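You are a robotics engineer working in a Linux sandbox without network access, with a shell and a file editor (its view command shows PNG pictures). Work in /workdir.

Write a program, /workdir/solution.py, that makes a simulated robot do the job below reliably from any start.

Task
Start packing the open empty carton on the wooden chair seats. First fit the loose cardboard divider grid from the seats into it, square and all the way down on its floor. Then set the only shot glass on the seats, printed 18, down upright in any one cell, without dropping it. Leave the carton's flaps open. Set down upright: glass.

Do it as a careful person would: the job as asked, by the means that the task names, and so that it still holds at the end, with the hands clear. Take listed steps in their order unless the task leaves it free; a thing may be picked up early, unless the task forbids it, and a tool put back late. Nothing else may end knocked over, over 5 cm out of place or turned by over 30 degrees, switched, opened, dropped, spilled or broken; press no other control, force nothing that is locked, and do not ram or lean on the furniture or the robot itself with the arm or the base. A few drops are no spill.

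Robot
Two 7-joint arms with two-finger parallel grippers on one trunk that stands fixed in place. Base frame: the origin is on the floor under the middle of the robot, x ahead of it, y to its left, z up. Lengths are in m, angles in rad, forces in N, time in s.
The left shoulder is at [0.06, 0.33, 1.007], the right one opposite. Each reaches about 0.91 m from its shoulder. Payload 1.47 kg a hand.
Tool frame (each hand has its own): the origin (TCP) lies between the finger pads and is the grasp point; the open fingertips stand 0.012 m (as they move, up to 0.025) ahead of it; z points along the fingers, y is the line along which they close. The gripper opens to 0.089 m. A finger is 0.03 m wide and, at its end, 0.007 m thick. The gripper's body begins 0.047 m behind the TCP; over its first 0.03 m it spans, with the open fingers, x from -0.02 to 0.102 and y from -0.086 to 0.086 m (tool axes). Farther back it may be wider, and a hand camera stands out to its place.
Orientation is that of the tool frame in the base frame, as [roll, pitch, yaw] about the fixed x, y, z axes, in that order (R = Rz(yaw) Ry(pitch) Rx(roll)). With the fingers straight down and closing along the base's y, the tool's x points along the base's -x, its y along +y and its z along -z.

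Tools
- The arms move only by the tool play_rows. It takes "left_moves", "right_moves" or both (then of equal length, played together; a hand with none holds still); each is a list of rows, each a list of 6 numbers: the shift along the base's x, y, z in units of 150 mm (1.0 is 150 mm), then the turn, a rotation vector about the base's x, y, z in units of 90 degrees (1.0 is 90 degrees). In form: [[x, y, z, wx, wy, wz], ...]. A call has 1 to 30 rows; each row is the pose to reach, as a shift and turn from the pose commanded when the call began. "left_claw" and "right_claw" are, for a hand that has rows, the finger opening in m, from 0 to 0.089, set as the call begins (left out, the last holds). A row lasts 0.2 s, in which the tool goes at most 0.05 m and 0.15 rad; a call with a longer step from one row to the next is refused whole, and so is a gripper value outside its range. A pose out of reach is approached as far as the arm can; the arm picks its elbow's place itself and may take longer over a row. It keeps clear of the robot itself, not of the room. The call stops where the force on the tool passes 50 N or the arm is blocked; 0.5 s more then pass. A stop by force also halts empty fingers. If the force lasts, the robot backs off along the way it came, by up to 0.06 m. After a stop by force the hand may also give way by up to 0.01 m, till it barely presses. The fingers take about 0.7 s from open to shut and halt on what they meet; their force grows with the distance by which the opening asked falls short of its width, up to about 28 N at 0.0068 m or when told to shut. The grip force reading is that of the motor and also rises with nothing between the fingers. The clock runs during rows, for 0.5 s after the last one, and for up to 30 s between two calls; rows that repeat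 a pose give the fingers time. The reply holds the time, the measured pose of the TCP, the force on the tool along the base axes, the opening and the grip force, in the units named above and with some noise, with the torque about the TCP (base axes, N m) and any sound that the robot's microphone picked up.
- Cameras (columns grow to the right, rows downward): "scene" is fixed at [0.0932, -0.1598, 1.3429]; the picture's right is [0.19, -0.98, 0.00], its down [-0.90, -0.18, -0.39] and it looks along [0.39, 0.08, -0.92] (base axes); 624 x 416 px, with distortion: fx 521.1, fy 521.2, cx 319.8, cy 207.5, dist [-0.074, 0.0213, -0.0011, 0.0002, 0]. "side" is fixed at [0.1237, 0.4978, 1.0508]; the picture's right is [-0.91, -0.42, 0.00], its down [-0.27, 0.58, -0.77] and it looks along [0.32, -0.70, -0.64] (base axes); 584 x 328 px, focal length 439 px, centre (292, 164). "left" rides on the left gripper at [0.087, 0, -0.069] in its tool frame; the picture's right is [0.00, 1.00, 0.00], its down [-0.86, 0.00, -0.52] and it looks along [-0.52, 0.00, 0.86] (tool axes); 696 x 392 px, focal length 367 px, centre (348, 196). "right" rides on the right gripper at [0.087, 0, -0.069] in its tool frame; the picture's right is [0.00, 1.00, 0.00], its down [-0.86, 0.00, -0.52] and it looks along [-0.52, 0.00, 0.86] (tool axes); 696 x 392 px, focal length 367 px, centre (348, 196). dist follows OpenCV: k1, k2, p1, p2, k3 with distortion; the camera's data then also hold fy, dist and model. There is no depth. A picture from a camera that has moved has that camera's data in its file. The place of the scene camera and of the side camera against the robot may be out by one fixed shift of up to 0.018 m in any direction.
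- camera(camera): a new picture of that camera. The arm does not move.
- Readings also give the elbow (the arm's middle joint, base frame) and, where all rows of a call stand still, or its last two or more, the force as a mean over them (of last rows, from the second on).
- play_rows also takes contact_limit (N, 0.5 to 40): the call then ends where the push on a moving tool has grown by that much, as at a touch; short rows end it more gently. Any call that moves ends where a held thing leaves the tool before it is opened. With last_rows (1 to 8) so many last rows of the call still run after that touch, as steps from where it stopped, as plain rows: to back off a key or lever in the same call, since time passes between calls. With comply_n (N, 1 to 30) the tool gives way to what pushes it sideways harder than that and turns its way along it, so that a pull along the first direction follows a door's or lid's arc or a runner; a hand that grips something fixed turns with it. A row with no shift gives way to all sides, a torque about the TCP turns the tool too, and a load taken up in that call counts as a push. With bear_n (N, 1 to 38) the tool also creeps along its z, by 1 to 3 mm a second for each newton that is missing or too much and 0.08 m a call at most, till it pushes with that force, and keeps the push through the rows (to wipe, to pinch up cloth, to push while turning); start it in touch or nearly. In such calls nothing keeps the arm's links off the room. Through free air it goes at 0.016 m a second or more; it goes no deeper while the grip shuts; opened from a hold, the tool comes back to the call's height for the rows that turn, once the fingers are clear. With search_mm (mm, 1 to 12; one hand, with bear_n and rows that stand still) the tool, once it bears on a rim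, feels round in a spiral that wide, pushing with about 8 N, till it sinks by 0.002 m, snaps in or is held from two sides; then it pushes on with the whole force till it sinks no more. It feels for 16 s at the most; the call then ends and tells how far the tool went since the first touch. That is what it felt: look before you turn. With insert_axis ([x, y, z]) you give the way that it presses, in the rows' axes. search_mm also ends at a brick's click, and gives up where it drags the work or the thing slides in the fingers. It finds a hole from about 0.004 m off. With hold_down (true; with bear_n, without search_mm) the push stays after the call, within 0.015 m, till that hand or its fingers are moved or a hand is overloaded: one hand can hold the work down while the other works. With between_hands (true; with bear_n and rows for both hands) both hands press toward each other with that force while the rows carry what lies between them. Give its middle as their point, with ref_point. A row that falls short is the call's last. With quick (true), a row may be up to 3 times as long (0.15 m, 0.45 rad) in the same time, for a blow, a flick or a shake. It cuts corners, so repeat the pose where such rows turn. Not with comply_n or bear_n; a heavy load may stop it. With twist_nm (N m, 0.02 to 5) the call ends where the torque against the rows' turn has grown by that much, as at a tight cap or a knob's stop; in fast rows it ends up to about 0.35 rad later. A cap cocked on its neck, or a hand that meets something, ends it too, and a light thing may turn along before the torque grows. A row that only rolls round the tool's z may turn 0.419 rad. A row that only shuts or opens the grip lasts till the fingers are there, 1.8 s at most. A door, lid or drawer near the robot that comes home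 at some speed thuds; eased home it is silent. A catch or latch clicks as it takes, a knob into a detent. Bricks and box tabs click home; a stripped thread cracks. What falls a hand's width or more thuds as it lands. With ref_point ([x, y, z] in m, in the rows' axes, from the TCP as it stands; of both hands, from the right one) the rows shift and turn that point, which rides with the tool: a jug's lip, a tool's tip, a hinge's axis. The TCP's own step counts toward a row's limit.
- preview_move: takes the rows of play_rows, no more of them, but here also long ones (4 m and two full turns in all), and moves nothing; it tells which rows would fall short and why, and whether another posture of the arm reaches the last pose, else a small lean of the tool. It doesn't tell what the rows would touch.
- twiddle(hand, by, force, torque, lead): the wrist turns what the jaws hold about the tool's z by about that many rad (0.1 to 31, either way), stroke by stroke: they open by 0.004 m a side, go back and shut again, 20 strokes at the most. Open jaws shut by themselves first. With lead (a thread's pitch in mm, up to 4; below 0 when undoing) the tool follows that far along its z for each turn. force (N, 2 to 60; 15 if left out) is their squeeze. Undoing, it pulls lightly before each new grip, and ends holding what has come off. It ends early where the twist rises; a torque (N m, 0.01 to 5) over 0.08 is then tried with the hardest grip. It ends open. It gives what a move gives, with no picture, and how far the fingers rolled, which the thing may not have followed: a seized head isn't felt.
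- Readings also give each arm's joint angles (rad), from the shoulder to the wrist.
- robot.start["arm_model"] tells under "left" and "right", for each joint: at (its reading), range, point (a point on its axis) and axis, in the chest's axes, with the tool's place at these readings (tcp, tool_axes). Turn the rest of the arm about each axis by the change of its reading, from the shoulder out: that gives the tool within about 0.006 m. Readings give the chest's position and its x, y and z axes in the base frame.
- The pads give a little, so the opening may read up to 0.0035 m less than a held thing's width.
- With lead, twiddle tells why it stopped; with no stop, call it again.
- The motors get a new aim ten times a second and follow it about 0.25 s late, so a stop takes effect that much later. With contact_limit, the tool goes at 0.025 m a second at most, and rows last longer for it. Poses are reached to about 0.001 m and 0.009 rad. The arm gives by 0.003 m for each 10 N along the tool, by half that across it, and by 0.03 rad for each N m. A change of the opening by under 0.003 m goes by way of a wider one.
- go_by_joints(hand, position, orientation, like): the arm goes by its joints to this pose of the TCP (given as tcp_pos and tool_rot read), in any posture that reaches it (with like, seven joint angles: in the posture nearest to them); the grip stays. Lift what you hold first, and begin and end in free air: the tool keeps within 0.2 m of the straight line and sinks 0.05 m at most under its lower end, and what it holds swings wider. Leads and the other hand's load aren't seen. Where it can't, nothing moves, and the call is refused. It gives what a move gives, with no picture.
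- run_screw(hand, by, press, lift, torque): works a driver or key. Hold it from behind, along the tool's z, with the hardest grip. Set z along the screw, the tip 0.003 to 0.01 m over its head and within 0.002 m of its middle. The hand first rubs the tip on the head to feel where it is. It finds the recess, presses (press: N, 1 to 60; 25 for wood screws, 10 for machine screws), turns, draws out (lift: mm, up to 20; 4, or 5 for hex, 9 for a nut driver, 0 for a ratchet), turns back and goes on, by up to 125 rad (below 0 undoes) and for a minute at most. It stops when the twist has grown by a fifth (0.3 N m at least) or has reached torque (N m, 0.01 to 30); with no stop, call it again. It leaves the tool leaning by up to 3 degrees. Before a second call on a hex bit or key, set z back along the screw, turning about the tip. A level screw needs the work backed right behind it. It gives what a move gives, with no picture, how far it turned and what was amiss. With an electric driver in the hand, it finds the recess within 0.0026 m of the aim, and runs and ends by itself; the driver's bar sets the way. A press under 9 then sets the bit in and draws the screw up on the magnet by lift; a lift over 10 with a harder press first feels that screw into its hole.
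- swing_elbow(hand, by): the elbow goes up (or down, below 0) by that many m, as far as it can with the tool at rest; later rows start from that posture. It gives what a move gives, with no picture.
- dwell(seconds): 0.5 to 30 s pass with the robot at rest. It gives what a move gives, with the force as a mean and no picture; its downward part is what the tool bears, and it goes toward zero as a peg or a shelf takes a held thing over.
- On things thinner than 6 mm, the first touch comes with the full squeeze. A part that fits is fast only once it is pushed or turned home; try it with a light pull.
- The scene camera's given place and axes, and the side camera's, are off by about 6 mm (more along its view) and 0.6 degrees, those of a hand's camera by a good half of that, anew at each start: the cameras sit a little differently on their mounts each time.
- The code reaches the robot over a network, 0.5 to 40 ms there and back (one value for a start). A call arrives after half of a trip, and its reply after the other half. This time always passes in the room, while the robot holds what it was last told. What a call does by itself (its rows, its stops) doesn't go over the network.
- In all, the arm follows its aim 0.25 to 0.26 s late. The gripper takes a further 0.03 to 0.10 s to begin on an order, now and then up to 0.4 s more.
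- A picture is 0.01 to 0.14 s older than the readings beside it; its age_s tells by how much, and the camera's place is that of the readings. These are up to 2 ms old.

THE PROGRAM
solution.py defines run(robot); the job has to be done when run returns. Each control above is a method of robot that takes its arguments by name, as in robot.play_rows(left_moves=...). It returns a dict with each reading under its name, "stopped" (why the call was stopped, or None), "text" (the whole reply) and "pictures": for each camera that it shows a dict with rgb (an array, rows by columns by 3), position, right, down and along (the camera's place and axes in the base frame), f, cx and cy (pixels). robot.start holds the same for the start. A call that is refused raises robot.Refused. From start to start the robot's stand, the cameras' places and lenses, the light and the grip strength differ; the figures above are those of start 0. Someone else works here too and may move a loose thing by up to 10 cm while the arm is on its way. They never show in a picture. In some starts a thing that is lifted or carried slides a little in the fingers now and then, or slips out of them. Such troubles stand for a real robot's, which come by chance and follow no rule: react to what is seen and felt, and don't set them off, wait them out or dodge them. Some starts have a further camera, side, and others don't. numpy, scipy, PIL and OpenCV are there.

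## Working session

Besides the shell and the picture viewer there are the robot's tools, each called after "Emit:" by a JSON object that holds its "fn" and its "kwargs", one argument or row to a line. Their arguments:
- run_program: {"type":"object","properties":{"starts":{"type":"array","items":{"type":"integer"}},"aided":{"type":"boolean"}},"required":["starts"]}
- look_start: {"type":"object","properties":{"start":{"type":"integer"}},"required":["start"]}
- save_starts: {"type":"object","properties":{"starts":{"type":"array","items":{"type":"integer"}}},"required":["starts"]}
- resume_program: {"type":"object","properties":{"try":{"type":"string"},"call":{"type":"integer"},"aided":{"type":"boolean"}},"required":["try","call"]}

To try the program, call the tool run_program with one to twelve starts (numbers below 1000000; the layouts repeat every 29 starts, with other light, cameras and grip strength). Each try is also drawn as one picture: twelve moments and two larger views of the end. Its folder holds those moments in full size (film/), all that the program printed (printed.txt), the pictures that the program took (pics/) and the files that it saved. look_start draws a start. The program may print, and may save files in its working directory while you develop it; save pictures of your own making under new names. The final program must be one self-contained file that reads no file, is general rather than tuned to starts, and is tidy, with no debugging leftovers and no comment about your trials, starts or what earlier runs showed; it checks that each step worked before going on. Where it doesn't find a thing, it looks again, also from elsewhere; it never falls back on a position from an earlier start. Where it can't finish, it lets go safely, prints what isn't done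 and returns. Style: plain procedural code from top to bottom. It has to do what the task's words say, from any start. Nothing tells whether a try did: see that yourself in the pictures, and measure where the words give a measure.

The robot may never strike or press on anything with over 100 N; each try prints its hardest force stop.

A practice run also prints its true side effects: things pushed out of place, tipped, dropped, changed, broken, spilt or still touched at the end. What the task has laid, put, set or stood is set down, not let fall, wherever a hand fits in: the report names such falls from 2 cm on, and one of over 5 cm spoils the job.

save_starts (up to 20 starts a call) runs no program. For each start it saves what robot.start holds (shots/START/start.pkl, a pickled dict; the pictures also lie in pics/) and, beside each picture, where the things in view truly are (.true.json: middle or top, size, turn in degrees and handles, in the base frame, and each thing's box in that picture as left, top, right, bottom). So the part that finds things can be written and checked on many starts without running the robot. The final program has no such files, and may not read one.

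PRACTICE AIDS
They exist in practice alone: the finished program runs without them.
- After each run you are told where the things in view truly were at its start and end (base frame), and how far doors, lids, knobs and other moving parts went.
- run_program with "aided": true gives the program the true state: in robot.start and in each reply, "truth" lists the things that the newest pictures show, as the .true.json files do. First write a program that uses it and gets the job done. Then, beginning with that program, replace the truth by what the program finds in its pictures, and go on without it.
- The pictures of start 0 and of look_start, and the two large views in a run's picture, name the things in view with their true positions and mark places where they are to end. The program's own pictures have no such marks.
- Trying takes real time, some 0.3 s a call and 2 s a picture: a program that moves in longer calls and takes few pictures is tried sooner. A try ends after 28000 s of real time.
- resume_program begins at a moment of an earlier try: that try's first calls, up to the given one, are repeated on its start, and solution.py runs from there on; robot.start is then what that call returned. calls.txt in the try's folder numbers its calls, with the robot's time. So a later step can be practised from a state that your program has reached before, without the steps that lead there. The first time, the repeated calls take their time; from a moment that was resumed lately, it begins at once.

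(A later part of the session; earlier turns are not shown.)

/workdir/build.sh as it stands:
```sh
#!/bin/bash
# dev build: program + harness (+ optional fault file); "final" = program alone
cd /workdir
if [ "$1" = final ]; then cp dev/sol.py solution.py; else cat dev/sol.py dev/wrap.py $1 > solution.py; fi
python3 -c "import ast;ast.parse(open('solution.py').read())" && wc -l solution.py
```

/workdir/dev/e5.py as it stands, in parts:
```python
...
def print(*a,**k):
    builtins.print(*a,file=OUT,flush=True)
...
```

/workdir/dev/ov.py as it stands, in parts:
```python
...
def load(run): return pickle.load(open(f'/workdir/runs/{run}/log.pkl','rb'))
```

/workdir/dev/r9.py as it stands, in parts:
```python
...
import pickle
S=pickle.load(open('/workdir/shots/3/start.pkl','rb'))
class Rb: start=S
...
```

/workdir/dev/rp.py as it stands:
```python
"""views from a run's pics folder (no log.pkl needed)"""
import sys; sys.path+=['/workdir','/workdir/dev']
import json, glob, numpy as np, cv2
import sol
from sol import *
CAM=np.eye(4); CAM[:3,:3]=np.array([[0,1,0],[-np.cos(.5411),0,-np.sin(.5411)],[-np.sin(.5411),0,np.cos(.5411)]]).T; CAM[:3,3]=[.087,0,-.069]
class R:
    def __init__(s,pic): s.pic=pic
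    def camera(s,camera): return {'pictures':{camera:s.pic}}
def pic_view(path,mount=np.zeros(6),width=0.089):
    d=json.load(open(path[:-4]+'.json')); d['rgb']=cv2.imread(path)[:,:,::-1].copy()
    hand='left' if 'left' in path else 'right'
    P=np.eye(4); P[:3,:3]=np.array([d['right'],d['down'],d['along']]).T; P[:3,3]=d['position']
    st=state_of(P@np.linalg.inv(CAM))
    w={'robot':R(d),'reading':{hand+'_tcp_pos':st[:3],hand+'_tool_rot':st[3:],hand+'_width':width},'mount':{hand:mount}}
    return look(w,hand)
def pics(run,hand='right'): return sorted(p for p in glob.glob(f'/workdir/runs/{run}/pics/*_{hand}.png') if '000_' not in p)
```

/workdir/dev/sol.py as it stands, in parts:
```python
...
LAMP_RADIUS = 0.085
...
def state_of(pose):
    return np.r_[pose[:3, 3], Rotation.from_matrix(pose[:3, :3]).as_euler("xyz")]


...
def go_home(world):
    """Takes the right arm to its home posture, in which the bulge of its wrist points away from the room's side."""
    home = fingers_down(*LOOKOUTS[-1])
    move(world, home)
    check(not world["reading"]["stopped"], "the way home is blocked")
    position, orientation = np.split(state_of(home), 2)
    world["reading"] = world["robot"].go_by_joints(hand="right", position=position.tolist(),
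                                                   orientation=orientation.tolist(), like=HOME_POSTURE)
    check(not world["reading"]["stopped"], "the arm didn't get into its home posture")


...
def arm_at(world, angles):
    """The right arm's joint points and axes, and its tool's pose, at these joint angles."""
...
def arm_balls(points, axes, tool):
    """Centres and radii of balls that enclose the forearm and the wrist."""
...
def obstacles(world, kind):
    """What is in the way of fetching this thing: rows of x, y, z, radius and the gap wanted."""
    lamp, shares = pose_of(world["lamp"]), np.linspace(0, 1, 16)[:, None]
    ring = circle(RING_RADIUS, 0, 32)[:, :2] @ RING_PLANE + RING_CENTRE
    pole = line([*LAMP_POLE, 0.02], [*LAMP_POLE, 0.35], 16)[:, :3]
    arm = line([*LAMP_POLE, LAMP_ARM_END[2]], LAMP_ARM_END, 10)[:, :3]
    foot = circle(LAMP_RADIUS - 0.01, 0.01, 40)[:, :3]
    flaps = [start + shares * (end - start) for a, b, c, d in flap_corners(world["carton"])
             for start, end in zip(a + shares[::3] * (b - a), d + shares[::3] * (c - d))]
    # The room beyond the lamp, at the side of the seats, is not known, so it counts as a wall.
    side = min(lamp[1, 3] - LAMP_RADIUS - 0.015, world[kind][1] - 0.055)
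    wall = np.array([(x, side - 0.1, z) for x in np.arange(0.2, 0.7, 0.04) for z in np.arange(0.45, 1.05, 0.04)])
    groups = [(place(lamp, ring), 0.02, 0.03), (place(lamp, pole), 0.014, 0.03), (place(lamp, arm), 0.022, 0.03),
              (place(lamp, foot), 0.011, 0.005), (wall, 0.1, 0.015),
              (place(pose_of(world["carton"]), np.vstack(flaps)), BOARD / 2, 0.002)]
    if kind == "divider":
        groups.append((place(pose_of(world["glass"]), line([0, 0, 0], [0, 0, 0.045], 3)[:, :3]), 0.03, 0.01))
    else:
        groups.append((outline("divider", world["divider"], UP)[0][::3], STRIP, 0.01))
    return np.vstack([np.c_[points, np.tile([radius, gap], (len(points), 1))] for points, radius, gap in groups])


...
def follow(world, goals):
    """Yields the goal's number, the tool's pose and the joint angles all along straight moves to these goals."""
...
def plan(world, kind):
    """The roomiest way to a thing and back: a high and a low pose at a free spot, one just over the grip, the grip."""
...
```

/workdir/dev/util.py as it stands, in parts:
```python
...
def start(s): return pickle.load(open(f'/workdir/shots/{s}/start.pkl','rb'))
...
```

View /tmp/k.png

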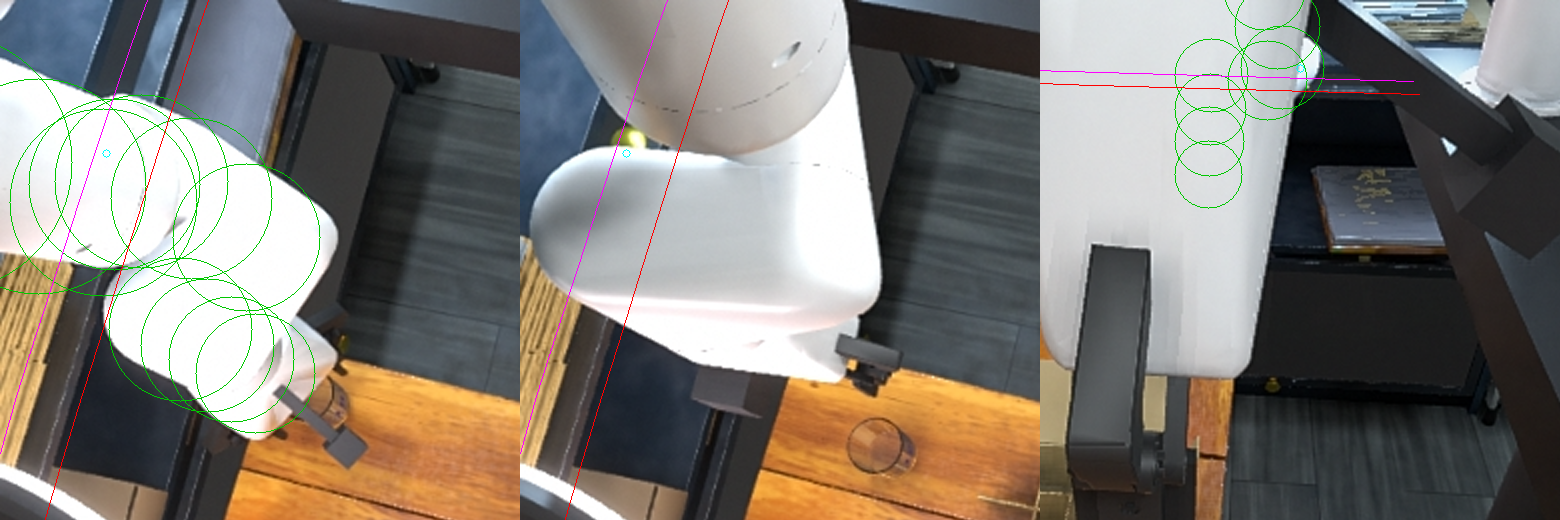

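```bash
cd /workdir/dev && cat > r10.py <<'E'
from r1 import *
import pickle, sys, inspect
S=pickle.load(open('/workdir/shots/3/start.pkl','rb'))
class Rb: start=S
L=pickle.load(open('/workdir/runs/023_start3003/log.pkl','rb'))
W=dict(L[32]['world'],robot=Rb,reading=L[31]['state'])
src=inspect.getsource(sol.obstacles)
side,gap=float(sys.argv[1]),float(sys.argv[2])
src=src.replace('LAMP_RADIUS - 0.015, world',f'LAMP_RADIUS - {side}, world').replace('(wall, 0.1, 0.015)',f'(wall, 0.1, {gap})')
exec(src,sol.__dict__)
print('wall',side,gap)
for kind,spots in (('glass',[(x,y) for y in (-.42,-.45,-.476,-.5) for x in (.36,.42,.5)]+[(.51,-.38)]),('divider',[(.5,-.24),(.45,-.29),(.5,-.3),(.571,-.245)])):
  s=''
  for x,y in spots:
    w=dict(W,**{kind:np.r_[x,y,.3816,0,0,0]})
    if kind=='divider': w['glass']=np.r_[.42,-.42,.3816,0,0,0]
    try: high,low,over,grip=plan(w,kind)
    except RuntimeError: s+=f' ({x},{y}) NONE;'; continue
    m=min((lambda c,r:(c[:,1]-r)[c[:,2]-r<.79].min(initial=0))(*arm_balls(*arm_at(w,a))) for _,_,a in follow(w,[high,low,over,grip]))
    s+=f" ({x},{y}) lean {np.arccos(-grip[2,2]):.2f} yaw {np.degrees(state_of(grip)[5]):.0f} y {m:.3f};"
  print(kind,s)
E
export OMP_NUM_THREADS=1 OPENBLAS_NUM_THREADS=1; (python3 r10.py 0.015 0.015 > /tmp/p0.txt 2>&1 & python3 r10.py 0.0 0.03 > /tmp/p1.txt 2>&1 & wait); cat /tmp/p0.txt /tmp/p1.txt
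```

```text
wall 0.015 0.015
glass  (0.36,-0.42) lean 0.00 yaw 90 y -0.521; (0.42,-0.42) lean 0.00 yaw 90 y -0.518; (0.5,-0.42) lean 0.00 yaw 90 y -0.517; (0.36,-0.45) lean 0.00 yaw 90 y -0.546; (0.42,-0.45) lean 0.00 yaw 90 y -0.543; (0.5,-0.45) lean 0.00 yaw 90 y -0.542; (0.36,-0.476) lean 0.12 yaw 90 y -0.542; (0.42,-0.476) lean 0.00 yaw 60 y -0.549; (0.5,-0.476) lean 0.00 yaw 60 y -0.548; (0.36,-0.5) lean 0.24 yaw 90 y -0.541; (0.42,-0.5) lean 0.12 yaw 60 y -0.549; (0.5,-0.5) lean 0.24 yaw 90 y -0.540; (0.51,-0.38) lean 0.00 yaw 90 y -0.482;
divider  (0.5,-0.24) lean 0.00 yaw 90 y -0.371; (0.45,-0.29) lean 0.00 yaw 90 y -0.405; (0.5,-0.3) lean 0.00 yaw 90 y -0.413; (0.571,-0.245) lean 0.00 yaw 90 y -0.365;
wall 0.0 0.03
glass  (0.36,-0.42) lean 0.00 yaw 90 y -0.521; (0.42,-0.42) lean 0.00 yaw 90 y -0.518; (0.5,-0.42) lean 0.00 yaw 90 y -0.517; (0.36,-0.45) lean 0.12 yaw 90 y -0.520; (0.42,-0.45) lean 0.12 yaw 90 y -0.517; (0.5,-0.45) lean 0.00 yaw 60 y -0.526; (0.36,-0.476) lean 0.24 yaw 90 y -0.521; (0.42,-0.476) lean 0.24 yaw 90 y -0.519; (0.5,-0.476) lean 0.24 yaw 90 y -0.519; (0.36,-0.5) lean 0.24 yaw 90 y -0.544; (0.42,-0.5) lean 0.24 yaw 90 y -0.542; (0.5,-0.5) lean 0.24 yaw 90 y -0.540; (0.51,-0.38) lean 0.00 yaw 90 y -0.482;
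divider  (0.5,-0.24) lean 0.00 yaw 90 y -0.371; (0.45,-0.29) lean 0.00 yaw 90 y -0.405; (0.5,-0.3) lean 0.00 yaw 90 y -0.413; (0.571,-0.245) lean 0.00 yaw 90 y -0.365;
```

```bash
cd /workdir && python3 - <<'E'
s=open('dev/sol.py').read()
def rep(a,b):
    global s
    assert s.count(a)==1,(s.count(a),a)
    s=s.replace(a,b)
rep('lamp[1, 3] - LAMP_RADIUS - 0.015, world','lamp[1, 3] - LAMP_RADIUS, world')
rep('(wall, 0.1, 0.015)','(wall, 0.1, 0.03)')
rep('"""Takes the right arm to its home posture, in which the bulge of its wrist points away from the room\'s side."""','"""Takes the right arm to its home posture, from which its ways to the things are planned."""')
open('dev/sol.py','w').write(s)
E
./build.sh; sed -n '76,84p' runs/023_start3003/calls.txt | tr '\n' ';'; grep -n "no longer" -A4 runs/023_start3003/trace.txt | cut -c1-70
```

```text
1020 solution.py
76 181.3 s play_rows;77 181.4 s camera;78 189.4 s play_rows;79 189.4 s camera;80 191.4 s play_rows;81 191.4 s camera;82 193.2 s play_rows;83 193.2 s camera;84 194.6 s play_rows;116:!! the glass is no longer where it was
117-t=167.9 {} at [420.6, -420.6, 488.3] F [0.7, 0.3, -0.5] M [0.0, -0
118-t=168.8 {} at [420.2, -421.0, 488.6] F [-0.2, -0.2, -0.4] M [0.03,
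119-t=170.6 {} at [419.7, -421.8, 590.6] F [-1.1, 0.3, 0.6] M [0.0, -0
120->> clear_hand cpu 0.0 
```

Emit:
{"fn": "resume_program", "kwargs": {
  "try": "023_start3003",
  "call": 77,
  "aided": true
}}

```text
start 3003: the program ran to its end; ended at 331 s after 69 calls; force stops 0; side effects: none; picture: runs/025_start3003/film.png
truly, at the start (base frame, m): divider middle [0.5, -0.24, 0.41], turned 180.0 degrees; carton A top [0.5, 0.02, 0.385], turned 180.0 degrees; glass middle [0.42, -0.42, 0.413], turned 180.0 degrees; carton a far dust flap middle [0.618, 0.02, 0.468], turned to 112.0 degrees (shut 0.0, open 125.0); left wooden chair middle [0.628, 0.084, 0.495], turned 178.0 degrees; carton a narrow flap middle [0.5, 0.134, 0.463], turned to 160.0 degrees (shut 0.0, open 170.0); carton a wide flap middle [0.5, -0.111, 0.469], turned to 160.4 degrees (shut 0.0, open 170.0); carton middle [0.5, 0.02, 0.416], turned 180.0 degrees; ring light head middle [0.602, -0.435, 0.813], turned to 0.0 degrees (shut -55.0, open 8.0); carton a near dust flap middle [0.382, 0.02, 0.468], turned to 112.0 degrees (shut 0.0, open 125.0); ring light middle [0.628, -0.409, 0.556], turned 180.0 degrees; smallest bag pack middle [0.683, 0.225, 0.438]; ring light power button middle [0.584, -0.422, 0.406], slid to -0.0 (shut 0.0, open 0.002); short bag pack middle [0.67, 0.22, 0.422], turned -94.0 degrees; medium bag pack middle [0.66, 0.217, 0.406], turned -88.0 degrees; second cabinet door middle [0.265, -0.718, 0.637], turned to 89.8 degrees (shut 0.0, open 92.0)
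truly, at the end (base frame, m): divider middle [0.507, 0.024, 0.413], turned 180.0 degrees; carton A top [0.506, 0.024, 0.385], turned 180.0 degrees; glass middle [0.478, 0.024, 0.416], turned 174.0 degrees; carton a wide flap middle [0.506, -0.106, 0.469], turned to 160.5 degrees (shut 0.0, open 170.0); carton a near dust flap middle [0.388, 0.025, 0.468], turned to 112.0 degrees (shut 0.0, open 125.0); glass middle [0.595, 0.55, 0.781], turned -85.0 degrees; ring light head middle [0.602, -0.435, 0.813], turned to 0.0 degrees (shut -55.0, open 8.0); carton middle [0.506, 0.024, 0.416], turned 180.0 degrees; right wooden chair middle [0.61, -0.339, 0.495], turned 178.0 degrees; ring light power button middle [0.584, -0.422, 0.406], slid to -0.0 (shut 0.0, open 0.002); ring light middle [0.628, -0.409, 0.556], turned 180.0 degrees; carton a far dust flap middle [0.625, 0.024, 0.468], turned to 112.0 degrees (shut 0.0, open 125.0)
truly, parts that move: carton a far dust flap turns from 0 (shut) to 125 (open) degrees: 112 at the start, 112 to 112 on the way, 112 at the end; carton a narrow flap turns from 0 (shut) to 170 (open) degrees: 160 at the start, 160 to 160 on the way, 160 at the end; carton a wide flap turns from 0 (shut) to 170 (open) degrees: 160.4 at the start, 160.4 to 160.5 on the way, 160.5 at the end; ring light head turns from -55 (shut) to 8 (open) degrees: 0 at the start, 0 to 0 on the way, 0 at the end; carton a near dust flap turns from 0 (shut) to 125 (open) degrees: 112 at the start, 112 to 112 on the way, 112 at the end; ring light power button slides from 0 (shut) to 2 (open) mm: -0 at the start, -0 to -0 on the way, -0 at the end; second cabinet door turns from 0 (shut) to 92 (open) degrees: 89.8 at the start, 89.8 to 89.8 on the way, 89.8 at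 the end; bottom cabinet door turns from 0 (shut) to 92 (open) degrees: -0 at the start, -0 to -0 on the way, -0 at the end
Done: the divider is on the carton's floor, the glass stands in a cell and the flaps are open.
```

```bash
cd /workdir && grep "plan\|stopped\|TRUTH glass\|lower_\|!!\|see_hold cpu" runs/025_start3003/trace.txt | sed -E "s/ M \[[^]]*\]//; s/ q \[[^]]*\]//" | cut -c1-170 | head -30
```

```text
    TRUTH glass ([0.383, -0.475, 0.413], 175.0, 0)
>> plan cpu 2.8 [[382.6, -470.4, 587.7, 3141.6, 240.0, 1570.8], [382.6, -470.4, 457.4, 3141.6, 240.0, 1570.8]]
    TRUTH glass ([0.383, -0.475, 0.42], 175.0, 0)
    TRUTH glass ([0.382, -0.474, 0.443], 174.0, 0)
    TRUTH glass ([0.382, -0.474, 0.543], 175.0, 0)
>> see_hold cpu 0.1 ('hold', [-12.0, 1.0, -75.8, 237.0, 1.1, 1568.7], 'world', [383.6, -477.1, 511.5, -9.0, -2.9, 1.7])
    TRUTH glass ([0.477, 0.027, 0.543], 175.0, 1)
    TRUTH glass ([0.476, 0.027, 0.486], 175.0, 0)
>> see_hold cpu 0.1 ('hold', [-13.6, 0.5, -74.9, 237.0, 1.1, 1568.7], 'world', [476.8, 25.6, 455.4, -2.0, -0.0, 1.0])
    TRUTH glass ([0.476, 0.024, 0.446], 175.0, 0)
>> see_hold cpu 0.1 ('hold', [-13.6, 0.5, -74.9, 237.0, 1.1, 1568.7], 'world', [476.8, 23.5, 415.3, -2.0, 0.2, -0.0])
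t=302.9 {'contact_limit': 2} at [476.4, 27.9, 466.4] F [-0.3, 0.1, 0.1] w 0.0504 stopped in row 15 (right hand): the force on the tool changed by as much as was asked; th
    TRUTH glass ([0.476, 0.024, 0.422], 175.0, 0)
>> see_hold cpu 0.1 ('hold', [-13.6, 0.5, -74.9, 237.0, 1.1, 1568.7], 'world', [476.7, 23.9, 390.4, 5.0, 4.1, 9.0])
>> lower_glass cpu 0.7 True
    TRUTH glass ([0.478, 0.024, 0.416], 174.0, 0)
```

```bash
cd /workdir && cp dev/sol.py dev/sol_v6.py && ./build.sh final && awk 'length>120' solution.py; python3 -m pyflakes solution.py 2>&1 | head; grep -n "open(\|pickle\|truth\|_log" solution.py
```

```text
955 solution.py
python3.13: No module named pyflakes
```

Emit:
{"fn": "run_program", "kwargs": {
  "starts": [4001,4002,4003,4004,4005,4006,4007,4008,4009,4010,4011,4012]
}}

```text
start 4001: the program ran to its end; ended at 199 s after 96 calls; force stops 0; side effects: none; picture: runs/026_start4001/film.png
truly, at the start (base frame, m): divider middle [0.5, -0.19, 0.41], turned -180.0 degrees; carton A top [0.5, 0.07, 0.385], turned -180.0 degrees; glass middle [0.42, -0.37, 0.413], turned -180.0 degrees; carton a far dust flap middle [0.618, 0.07, 0.468], turned to 112.0 degrees (shut 0.0, open 125.0); left wooden chair middle [0.628, 0.134, 0.495], turned 178.0 degrees; carton a narrow flap middle [0.5, 0.184, 0.463], turned to 160.0 degrees (shut 0.0, open 170.0); carton a wide flap middle [0.5, -0.061, 0.469], turned to 160.4 degrees (shut 0.0, open 170.0); ring light middle [0.628, -0.358, 0.556], turned 180.0 degrees; right wooden chair middle [0.61, -0.289, 0.495], turned 178.0 degrees; carton middle [0.5, 0.07, 0.416], turned -180.0 degrees; ring light power button middle [0.584, -0.372, 0.406], slid to -0.0 (shut 0.0,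 open 0.002); carton a near dust flap middle [0.382, 0.07, 0.468], turned to 112.0 degrees (shut 0.0, open 125.0); smallest bag pack middle [0.683, 0.275, 0.438]; short bag pack middle [0.67, 0.27, 0.422], turned -94.0 degrees; medium bag pack middle [0.66, 0.267, 0.406], turned -88.0 degrees; long bag pack middle [0.656, 0.265, 0.39], turned -92.0 degrees
truly, at the end (base frame, m): divider middle [0.504, 0.074, 0.413], turned -180.0 degrees; carton A top [0.504, 0.075, 0.385], turned 180.0 degrees; glass middle [0.476, 0.074, 0.416], turned -179.0 degrees; carton a wide flap middle [0.504, -0.056, 0.469], turned to 160.5 degrees (shut 0.0, open 170.0); carton a near dust flap middle [0.385, 0.075, 0.468], turned to 112.0 degrees (shut 0.0, open 125.0); glass middle [0.595, 0.6, 0.781], turned -85.0 degrees; ring light middle [0.628, -0.358, 0.556], turned 180.0 degrees; ring light power button middle [0.584, -0.372, 0.406], slid to -0.0 (shut 0.0, open 0.002); right wooden chair middle [0.61, -0.289, 0.495], turned 178.0 degrees; carton a narrow flap middle [0.504, 0.189, 0.463], turned to 160.0 degrees (shut 0.0, open 170.0); carton middle [0.504, 0.075, 0.416], turned 180.0 degrees
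truly, parts that move: carton a far dust flap turns from 0 (shut) to 125 (open) degrees: 112 at the start, 112 to 112 on the way, 112 at the end; carton a narrow flap turns from 0 (shut) to 170 (open) degrees: 160 at the start, 160 to 160 on the way, 160 at the end; carton a wide flap turns from 0 (shut) to 170 (open) degrees: 160.4 at the start, 160.4 to 160.5 on the way, 160.5 at the end; ring light power button slides from 0 (shut) to 2 (open) mm: -0 at the start, -0 to -0 on the way, -0 at the end; carton a near dust flap turns from 0 (shut) to 125 (open) degrees: 112 at the start, 112 to 112 on the way, 112 at the end; second cabinet door turns from 0 (shut) to 92 (open) degrees: 89.8 at the start, 89.8 to 89.8 on the way, 89.8 at the end; bottom cabinet door turns from 0 (shut) to 92 (open) degrees: -0 at the start, -0 to -0 on the way, -0 at the end
Done: the divider is on the carton's floor, the glass stands in a cell and the flaps are open.

start 4002: the program ran to its end; ended at 203 s after 96 calls; force stops 0; side effects: none; picture: runs/026_start4002/film.png
truly, at the start (base frame, m): divider middle [0.45, -0.19, 0.41], turned -180.0 degrees; carton A top [0.45, 0.07, 0.385], turned -180.0 degrees; glass middle [0.37, -0.37, 0.413], turned -180.0 degrees; ring light head middle [0.552, -0.385, 0.813], turned to 0.0 degrees (shut -55.0, open 8.0); carton a far dust flap middle [0.568, 0.07, 0.468], turned to 112.0 degrees (shut 0.0, open 125.0); left wooden chair middle [0.578, 0.134, 0.495], turned 178.0 degrees; carton a wide flap middle [0.45, -0.061, 0.469], turned to 160.4 degrees (shut 0.0, open 170.0); carton a narrow flap middle [0.45, 0.184, 0.463], turned to 160.0 degrees (shut 0.0, open 170.0); ring light middle [0.578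, -0.358, 0.556], turned 180.0 degrees; carton middle [0.45, 0.07, 0.416], turned -180.0 degrees; ring light power button middle [0.534, -0.372, 0.406], slid to -0.0 (shut 0.0, open 0.002); right wooden chair middle [0.56, -0.289, 0.495], turned 178.0 degrees; smallest bag pack middle [0.633, 0.275, 0.438]; carton a near dust flap middle [0.332, 0.07, 0.468], turned to 112.0 degrees (shut 0.0, open 125.0); second cabinet door middle [0.215, -0.668, 0.637], turned to 89.8 degrees (shut 0.0, open 92.0); short bag pack middle [0.62, 0.27, 0.422], turned -94.0 degrees
truly, at the end (base frame, m): divider middle [0.454, 0.076, 0.413], turned 180.0 degrees; carton A top [0.454, 0.076, 0.385], turned 180.0 degrees; glass middle [0.427, 0.076, 0.416], turned 180.0 degrees; ring light head middle [0.552, -0.385, 0.813], turned to 0.1 degrees (shut -55.0, open 8.0); carton a wide flap middle [0.454, -0.055, 0.469], turned to 160.5 degrees (shut 0.0, open 170.0); glass middle [0.545, 0.6, 0.781], turned -85.0 degrees; ring light middle [0.578, -0.358, 0.556], turned 180.0 degrees; right wooden chair middle [0.56, -0.289, 0.495], turned 178.0 degrees; carton a near dust flap middle [0.336, 0.076, 0.468], turned to 112.0 degrees (shut 0.0, open 125.0); ring light power button middle [0.534, -0.372, 0.406], slid to -0.0 (shut 0.0, open 0.002); glass middle [0.615, 0.6, 0.781], turned -73.0 degrees; carton middle [0.454, 0.076, 0.416], turned 180.0 degrees; carton a narrow flap middle [0.454, 0.19, 0.463], turned to 160.0 degrees (shut 0.0, open 170.0); carton a far dust flap middle [0.572, 0.076, 0.468], turned to 112.0 degrees (shut 0.0, open 125.0)
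truly, parts that move: ring light head turns from -55 (shut) to 8 (open) degrees: 0 at the start, 0 to 0.1 on the way, 0.1 at the end; carton a far dust flap turns from 0 (shut) to 125 (open) degrees: 112 at the start, 112 to 112 on the way, 112 at the end; carton a wide flap turns from 0 (shut) to 170 (open) degrees: 160.4 at the start, 160.4 to 160.5 on the way, 160.5 at the end; carton a narrow flap turns from 0 (shut) to 170 (open) degrees: 160 at the start, 160 to 160 on the way, 160 at the end; ring light power button slides from 0 (shut) to 2 (open) mm: -0 at the start, -0 to -0 on the way, -0 at the end; carton a near dust flap turns from 0 (shut) to 125 (open) degrees: 112 at the start, 112 to 112 on the way, 112 at the end; second cabinet door turns from 0 (shut) to 92 (open) degrees: 89.8 at the start, 89.8 to 89.8 on the way, 89.8 at the end; bottom cabinet door turns from 0 (shut) to 92 (open) degrees: -0 at the start, -0 to -0 on the way, -0 at the end
Done: the divider is on the carton's floor, the glass stands in a cell and the flaps are open.

start 4003: the program ran to its end; ended at 242 s after 114 calls; force stops 0; side effects: none; picture: runs/026_start4003/film.png
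truly, at the start (base frame, m): divider middle [0.5, -0.24, 0.41], turned -180.0 degrees; carton A top [0.5, 0.02, 0.385], turned -180.0 degrees; glass middle [0.42, -0.42, 0.413], turned -180.0 degrees; carton a near dust flap middle [0.382, 0.02, 0.468], turned to 112.0 degrees (shut 0.0, open 125.0); carton a wide flap middle [0.5, -0.111, 0.469], turned to 160.4 degrees (shut 0.0, open 170.0); carton a narrow flap middle [0.5, 0.134, 0.463], turned to 160.0 degrees (shut 0.0, open 170.0); carton a far dust flap middle [0.618, 0.02, 0.468], turned to 112.0 degrees (shut 0.0, open 125.0); carton middle [0.5, 0.02, 0.416], turned -180.0 degrees; ring light head middle [0.602, -0.435, 0.813], turned to 0.0 degrees (shut -55.0, open 8.0); left wooden chair middle [0.628, 0.084, 0.495], turned 178.0 degrees; ring light middle [0.628, -0.408, 0.556], turned 180.0 degrees; ring light power button middle [0.584, -0.422, 0.406], slid to -0.0 (shut 0.0, open 0.002); right wooden chair middle [0.61, -0.339, 0.495], turned 178.0 degrees; second cabinet door middle [0.265, -0.718, 0.637], turned to 89.8 degrees (shut 0.0, open 92.0); thick white card pack middle [0.482, -0.721, 0.77], turned 178.0 degrees; thin white card pack middle [0.482, -0.723, 0.785], turned 179.0 degrees
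truly, at the end (base frame, m): divider middle [0.504, 0.024, 0.413], turned 180.0 degrees; carton A top [0.504, 0.025, 0.385], turned 180.0 degrees; glass middle [0.476, 0.025, 0.416], turned -179.0 degrees; carton a wide flap middle [0.504, -0.106, 0.469], turned to 160.5 degrees (shut 0.0, open 170.0); carton a near dust flap middle [0.386, 0.025, 0.468], turned to 112.0 degrees (shut 0.0, open 125.0); glass middle [0.595, 0.55, 0.781], turned -85.0 degrees; ring light head middle [0.602, -0.435, 0.813], turned to 0.1 degrees (shut -55.0, open 8.0); carton middle [0.504, 0.025, 0.416], turned 180.0 degrees; right wooden chair middle [0.61, -0.339, 0.495], turned 178.0 degrees; ring light power button middle [0.584, -0.422, 0.406], slid to -0.0 (shut 0.0, open 0.002); ring light middle [0.628, -0.408, 0.556], turned 180.0 degrees; carton a far dust flap middle [0.623, 0.025, 0.468], turned to 112.0 degrees (shut 0.0, open 125.0)
truly, parts that move: carton a near dust flap turns from 0 (shut) to 125 (open) degrees: 112 at the start, 112 to 112 on the way, 112 at the end; carton a wide flap turns from 0 (shut) to 170 (open) degrees: 160.4 at the start, 160.4 to 160.5 on the way, 160.5 at the end; carton a narrow flap turns from 0 (shut) to 170 (open) degrees: 160 at the start, 160 to 160 on the way, 160 at the end; carton a far dust flap turns from 0 (shut) to 125 (open) degrees: 112 at the start, 112 to 112 on the way, 112 at the end; ring light head turns from -55 (shut) to 8 (open) degrees: 0 at the start, 0 to 0.1 on the way, 0.1 at the end; ring light power button slides from 0 (shut) to 2 (open) mm: -0 at the start, -0 to -0 on the way, -0 at the end; second cabinet door turns from 0 (shut) to 92 (open) degrees: 89.8 at the start, 89.8 to 89.8 on the way, 89.8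 at the end; third cabinet door turns from 0 (shut) to 92 (open) degrees: 89.8 at the start, 89.8 to 89.8 on the way, 89.8 at the end
Trouble: the divider is no longer where it was.
Done: the divider is on the carton's floor, the glass stands in a cell and the flaps are open.

start 4004: the program ran to its end; ended at 203 s after 96 calls; force stops 0; side effects: none; picture: runs/026_start4004/film.png
truly, at the start (base frame, m): divider middle [0.5, -0.19, 0.41], turned -180.0 degrees; carton A top [0.5, 0.07, 0.385], turned -180.0 degrees; glass middle [0.42, -0.37, 0.413], turned -180.0 degrees; carton a near dust flap middle [0.382, 0.07, 0.468], turned to 112.0 degrees (shut 0.0, open 125.0); carton a wide flap middle [0.5, -0.061, 0.469], turned to 160.4 degrees (shut 0.0, open 170.0); carton a narrow flap middle [0.5, 0.184, 0.463], turned to 160.0 degrees (shut 0.0, open 170.0); carton a far dust flap middle [0.618, 0.07, 0.468], turned to 112.0 degrees (shut 0.0, open 125.0); carton middle [0.5, 0.07, 0.416], turned -180.0 degrees; left wooden chair middle [0.628, 0.134, 0.495], turned 178.0 degrees; ring light head middle [0.602, -0.385, 0.813], turned to 0.0 degrees (shut -55.0, open 8.0); ring light power button middle [0.584, -0.372, 0.406], slid to -0.0 (shut 0.0, open 0.002); ring light middle [0.628, -0.358, 0.556], turned 180.0 degrees; right wooden chair middle [0.61, -0.289, 0.495], turned 178.0 degrees; short bag pack middle [0.67, 0.27, 0.422], turned -94.0 degrees; second cabinet door middle [0.265, -0.668, 0.637], turned to 89.8 degrees (shut 0.0, open 92.0); smallest bag pack middle [0.683, 0.275, 0.438]
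truly, at the end (base frame, m): divider middle [0.504, 0.074, 0.413], turned 180.0 degrees; carton A top [0.505, 0.075, 0.385], turned 180.0 degrees; glass middle [0.477, 0.075, 0.416], turned 180.0 degrees; carton a wide flap middle [0.505, -0.056, 0.469], turned to 160.5 degrees (shut 0.0, open 170.0); ring light head middle [0.602, -0.385, 0.813], turned to 0.0 degrees (shut -55.0, open 8.0); carton a near dust flap middle [0.387, 0.075, 0.468], turned to 112.0 degrees (shut 0.0, open 125.0); glass middle [0.595, 0.6, 0.781], turned -85.0 degrees; ring light middle [0.628, -0.358, 0.556], turned 180.0 degrees; ring light power button middle [0.584, -0.372, 0.406], slid to -0.0 (shut 0.0, open 0.002); right wooden chair middle [0.61, -0.289, 0.495], turned 178.0 degrees; carton a narrow flap middle [0.506, 0.189, 0.463], turned to 160.0 degrees (shut 0.0, open 170.0)
truly, parts that move: carton a near dust flap turns from 0 (shut) to 125 (open) degrees: 112 at the start, 112 to 112 on the way, 112 at the end; carton a wide flap turns from 0 (shut) to 170 (open) degrees: 160.4 at the start, 160.4 to 160.5 on the way, 160.5 at the end; carton a narrow flap turns from 0 (shut) to 170 (open) degrees: 160 at the start, 160 to 160 on the way, 160 at the end; carton a far dust flap turns from 0 (shut) to 125 (open) degrees: 112 at the start, 112 to 112 on the way, 112 at the end; ring light head turns from -55 (shut) to 8 (open) degrees: 0 at the start, 0 to 0 on the way, 0 at the end; ring light power button slides from 0 (shut) to 2 (open) mm: -0 at the start, -0 to -0 on the way, -0 at the end; second cabinet door turns from 0 (shut) to 92 (open) degrees: 89.8 at the start, 89.8 to 89.8 on the way, 89.8 at the end; bottom cabinet door turns from 0 (shut) to 92 (open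) degrees: -0 at the start, -0 to -0 on the way, -0 at the end
Done: the divider is on the carton's floor, the glass stands in a cell and the flaps are open.

start 4005: the program ran to its end; ended at 213 s after 104 calls; force stops 0; side effects: none; picture: runs/026_start4005/film.png
truly, at the start (base frame, m): divider middle [0.45, -0.19, 0.41], turned 180.0 degrees; carton A top [0.45, 0.07, 0.385], turned 180.0 degrees; glass middle [0.37, -0.37, 0.413], turned 180.0 degrees; ring light head middle [0.552, -0.385, 0.813], turned to 0.0 degrees (shut -55.0, open 8.0); carton a far dust flap middle [0.568, 0.07, 0.468], turned to 112.0 degrees (shut 0.0, open 125.0); carton a narrow flap middle [0.45, 0.184, 0.463], turned to 160.0 degrees (shut 0.0, open 170.0); left wooden chair middle [0.578, 0.134, 0.495], turned 178.0 degrees; carton a wide flap middle [0.45, -0.061, 0.469], turned to 160.4 degrees (shut 0.0, open 170.0); carton a near dust flap middle [0.332, 0.07, 0.468], turned to 112.0 degrees (shut 0.0, open 125.0); carton middle [0.45, 0.07, 0.416], turned 180.0 degrees; ring light middle [0.578, -0.358, 0.556], turned 180.0 degrees; smallest bag pack middle [0.633, 0.275, 0.438]; short bag pack middle [0.62, 0.27, 0.422], turned -94.0 degrees; right wooden chair middle [0.56, -0.289, 0.495], turned 178.0 degrees; ring light power button middle [0.534, -0.372, 0.406], slid to -0.0 (shut 0.0, open 0.002); medium bag pack middle [0.61, 0.267, 0.406], turned -88.0 degrees
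truly, at the end (base frame, m): divider middle [0.453, 0.075, 0.413], turned 180.0 degrees; carton A top [0.453, 0.075, 0.385], turned 180.0 degrees; glass middle [0.426, 0.075, 0.416], turned 180.0 degrees; ring light head middle [0.552, -0.385, 0.813], turned to 0.0 degrees (shut -55.0, open 8.0); carton a wide flap middle [0.453, -0.056, 0.469], turned to 160.5 degrees (shut 0.0, open 170.0); glass middle [0.545, 0.6, 0.781], turned -85.0 degrees; carton a near dust flap middle [0.335, 0.075, 0.468], turned to 112.0 degrees (shut 0.0, open 125.0); ring light middle [0.578, -0.358, 0.556], turned 180.0 degrees; right wooden chair middle [0.56, -0.289, 0.495], turned 178.0 degrees; ring light power button middle [0.534, -0.372, 0.406], slid to -0.0 (shut 0.0, open 0.002); glass middle [0.615, 0.6, 0.781], turned -73.0 degrees; carton middle [0.453, 0.075, 0.416], turned 180.0 degrees; carton a narrow flap middle [0.454, 0.189, 0.463], turned to 160.0 degrees (shut 0.0, open 170.0); carton a far dust flap middle [0.572, 0.075, 0.468], turned to 112.0 degrees (shut 0.0, open 125.0)
truly, parts that move: ring light head turns from -55 (shut) to 8 (open) degrees: 0 at the start, 0 to 0 on the way, 0 at the end; carton a far dust flap turns from 0 (shut) to 125 (open) degrees: 112 at the start, 112 to 112 on the way, 112 at the end; carton a narrow flap turns from 0 (shut) to 170 (open) degrees: 160 at the start, 160 to 160 on the way, 160 at the end; carton a wide flap turns from 0 (shut) to 170 (open) degrees: 160.4 at the start, 160.4 to 160.5 on the way, 160.5 at the end; carton a near dust flap turns from 0 (shut) to 125 (open) degrees: 112 at the start, 112 to 112 on the way, 112 at the end; ring light power button slides from 0 (shut) to 2 (open) mm: -0 at the start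, -0 to -0 on the way, -0 at the end; second cabinet door turns from 0 (shut) to 92 (open) degrees: 89.8 at the start, 89.8 to 89.8 on the way, 89.8 at the end; bottom cabinet door turns from 0 (shut) to 92 (open) degrees: -0 at the start, -0 to -0 on the way, -0 at the end
Done: the divider is on the carton's floor, the glass stands in a cell and the flaps are open.

start 4006: the program ran to its end; ended at 207 s after 96 calls; force stops 0; side effects: none; picture: runs/026_start4006/film.png
truly, at the start (base frame, m): divider middle [0.5, -0.24, 0.41], turned -180.0 degrees; carton A top [0.5, 0.02, 0.385], turned -180.0 degrees; glass middle [0.42, -0.42, 0.413], turned -180.0 degrees; carton a far dust flap middle [0.618, 0.02, 0.468], turned to 112.0 degrees (shut 0.0, open 125.0); carton a wide flap middle [0.5, -0.111, 0.469], turned to 160.4 degrees (shut 0.0, open 170.0); carton a near dust flap middle [0.382, 0.02, 0.468], turned to 112.0 degrees (shut 0.0, open 125.0); carton a narrow flap middle [0.5, 0.134, 0.463], turned to 160.0 degrees (shut 0.0, open 170.0); ring light head middle [0.602, -0.435, 0.813], turned to 0.0 degrees (shut -55.0, open 8.0); carton middle [0.5, 0.02, 0.416], turned -180.0 degrees; left wooden chair middle [0.628, 0.084, 0.495], turned 178.0 degrees; ring light middle [0.628, -0.408, 0.556], turned 180.0 degrees; ring light power button middle [0.584, -0.422, 0.406], slid to -0.0 (shut 0.0, open 0.002); right wooden chair middle [0.61, -0.339, 0.495], turned 178.0 degrees; smallest bag pack middle [0.683, 0.225, 0.438]; short bag pack middle [0.67, 0.22, 0.422], turned -94.0 degrees; medium bag pack middle [0.66, 0.217, 0.406], turned -88.0 degrees
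truly, at the end (base frame, m): divider middle [0.504, 0.025, 0.413], turned 180.0 degrees; carton A top [0.505, 0.025, 0.385], turned 180.0 degrees; glass middle [0.477, 0.025, 0.416], turned -180.0 degrees; carton a wide flap middle [0.505, -0.105, 0.469], turned to 160.5 degrees (shut 0.0, open 170.0); carton a near dust flap middle [0.386, 0.026, 0.468], turned to 112.0 degrees (shut 0.0, open 125.0); glass middle [0.595, 0.55, 0.781], turned -85.0 degrees; ring light head middle [0.602, -0.435, 0.813], turned to 0.1 degrees (shut -55.0, open 8.0); carton middle [0.505, 0.025, 0.416], turned 180.0 degrees; right wooden chair middle [0.61, -0.339, 0.495], turned 178.0 degrees; ring light power button middle [0.584, -0.422, 0.406], slid to -0.0 (shut 0.0, open 0.002); ring light middle [0.628, -0.408, 0.556], turned 180.0 degrees; carton a far dust flap middle [0.623, 0.025, 0.468], turned to 112.0 degrees (shut 0.0, open 125.0)
truly, parts that move: carton a far dust flap turns from 0 (shut) to 125 (open) degrees: 112 at the start, 112 to 112 on the way, 112 at the end; carton a wide flap turns from 0 (shut) to 170 (open) degrees: 160.4 at the start, 160.4 to 160.5 on the way, 160.5 at the end; carton a near dust flap turns from 0 (shut) to 125 (open) degrees: 112 at the start, 112 to 112 on the way, 112 at the end; carton a narrow flap turns from 0 (shut) to 170 (open) degrees: 160 at the start, 160 to 160 on the way, 160 at the end; ring light head turns from -55 (shut) to 8 (open) degrees: 0 at the start, 0 to 0.1 on the way, 0.1 at the end; ring light power button slides from 0 (shut) to 2 (open) mm: -0 at the start, -0 to -0 on the way, -0 at the end; second cabinet door turns from 0 (shut) to 92 (open) degrees: 89.8 at the start, 89.8 to 89.8 on the way, 89.8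 at the end; bottom cabinet door turns from 0 (shut) to 92 (open) degrees: -0 at the start, -0 to -0 on the way, -0 at the end
Done: the divider is on the carton's floor, the glass stands in a cell and the flaps are open.

start 4007: the program ran to its end; ended at 203 s after 96 calls; force stops 0; side effects: none; picture: runs/026_start4007/film.png
truly, at the start (base frame, m): divider middle [0.5, -0.19, 0.41], turned 180.0 degrees; carton A top [0.5, 0.07, 0.385], turned 180.0 degrees; glass middle [0.42, -0.37, 0.413], turned 180.0 degrees; ring light head middle [0.602, -0.385, 0.813], turned to 0.0 degrees (shut -55.0, open 8.0); carton a far dust flap middle [0.618, 0.07, 0.468], turned to 112.0 degrees (shut 0.0, open 125.0); carton a wide flap middle [0.5, -0.061, 0.469], turned to 160.4 degrees (shut 0.0, open 170.0); carton a near dust flap middle [0.382, 0.07, 0.468], turned to 112.0 degrees (shut 0.0, open 125.0); carton a narrow flap middle [0.5, 0.184, 0.463], turned to 160.0 degrees (shut 0.0, open 170.0); carton middle [0.5, 0.07, 0.416], turned 180.0 degrees; left wooden chair middle [0.628, 0.134, 0.495], turned 178.0 degrees; ring light middle [0.628, -0.359, 0.556], turned 180.0 degrees; ring light power button middle [0.584, -0.372, 0.406], slid to -0.0 (shut 0.0, open 0.002); right wooden chair middle [0.61, -0.289, 0.495], turned 178.0 degrees; small flat carton middle [0.492, -0.671, 0.719], turned 179.0 degrees; small flat carton middle [0.491, -0.672, 0.71], turned 178.0 degrees; small flat carton middle [0.494, -0.671, 0.739], turned 179.0 degrees
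truly, at the end (base frame, m): divider middle [0.504, 0.074, 0.413], turned 180.0 degrees; carton A top [0.505, 0.074, 0.385], turned 180.0 degrees; glass middle [0.477, 0.074, 0.416], turned -180.0 degrees; carton a wide flap middle [0.505, -0.057, 0.469], turned to 160.5 degrees (shut 0.0, open 170.0); ring light head middle [0.602, -0.385, 0.813], turned to 0.0 degrees (shut -55.0, open 8.0); carton a near dust flap middle [0.387, 0.074, 0.468], turned to 112.0 degrees (shut 0.0, open 125.0); glass middle [0.595, 0.6, 0.781], turned -85.0 degrees; ring light middle [0.628, -0.359, 0.556], turned 180.0 degrees; ring light power button middle [0.584, -0.372, 0.406], slid to -0.0 (shut 0.0, open 0.002); right wooden chair middle [0.61, -0.289, 0.495], turned 178.0 degrees; carton middle [0.505, 0.074, 0.416], turned 180.0 degrees
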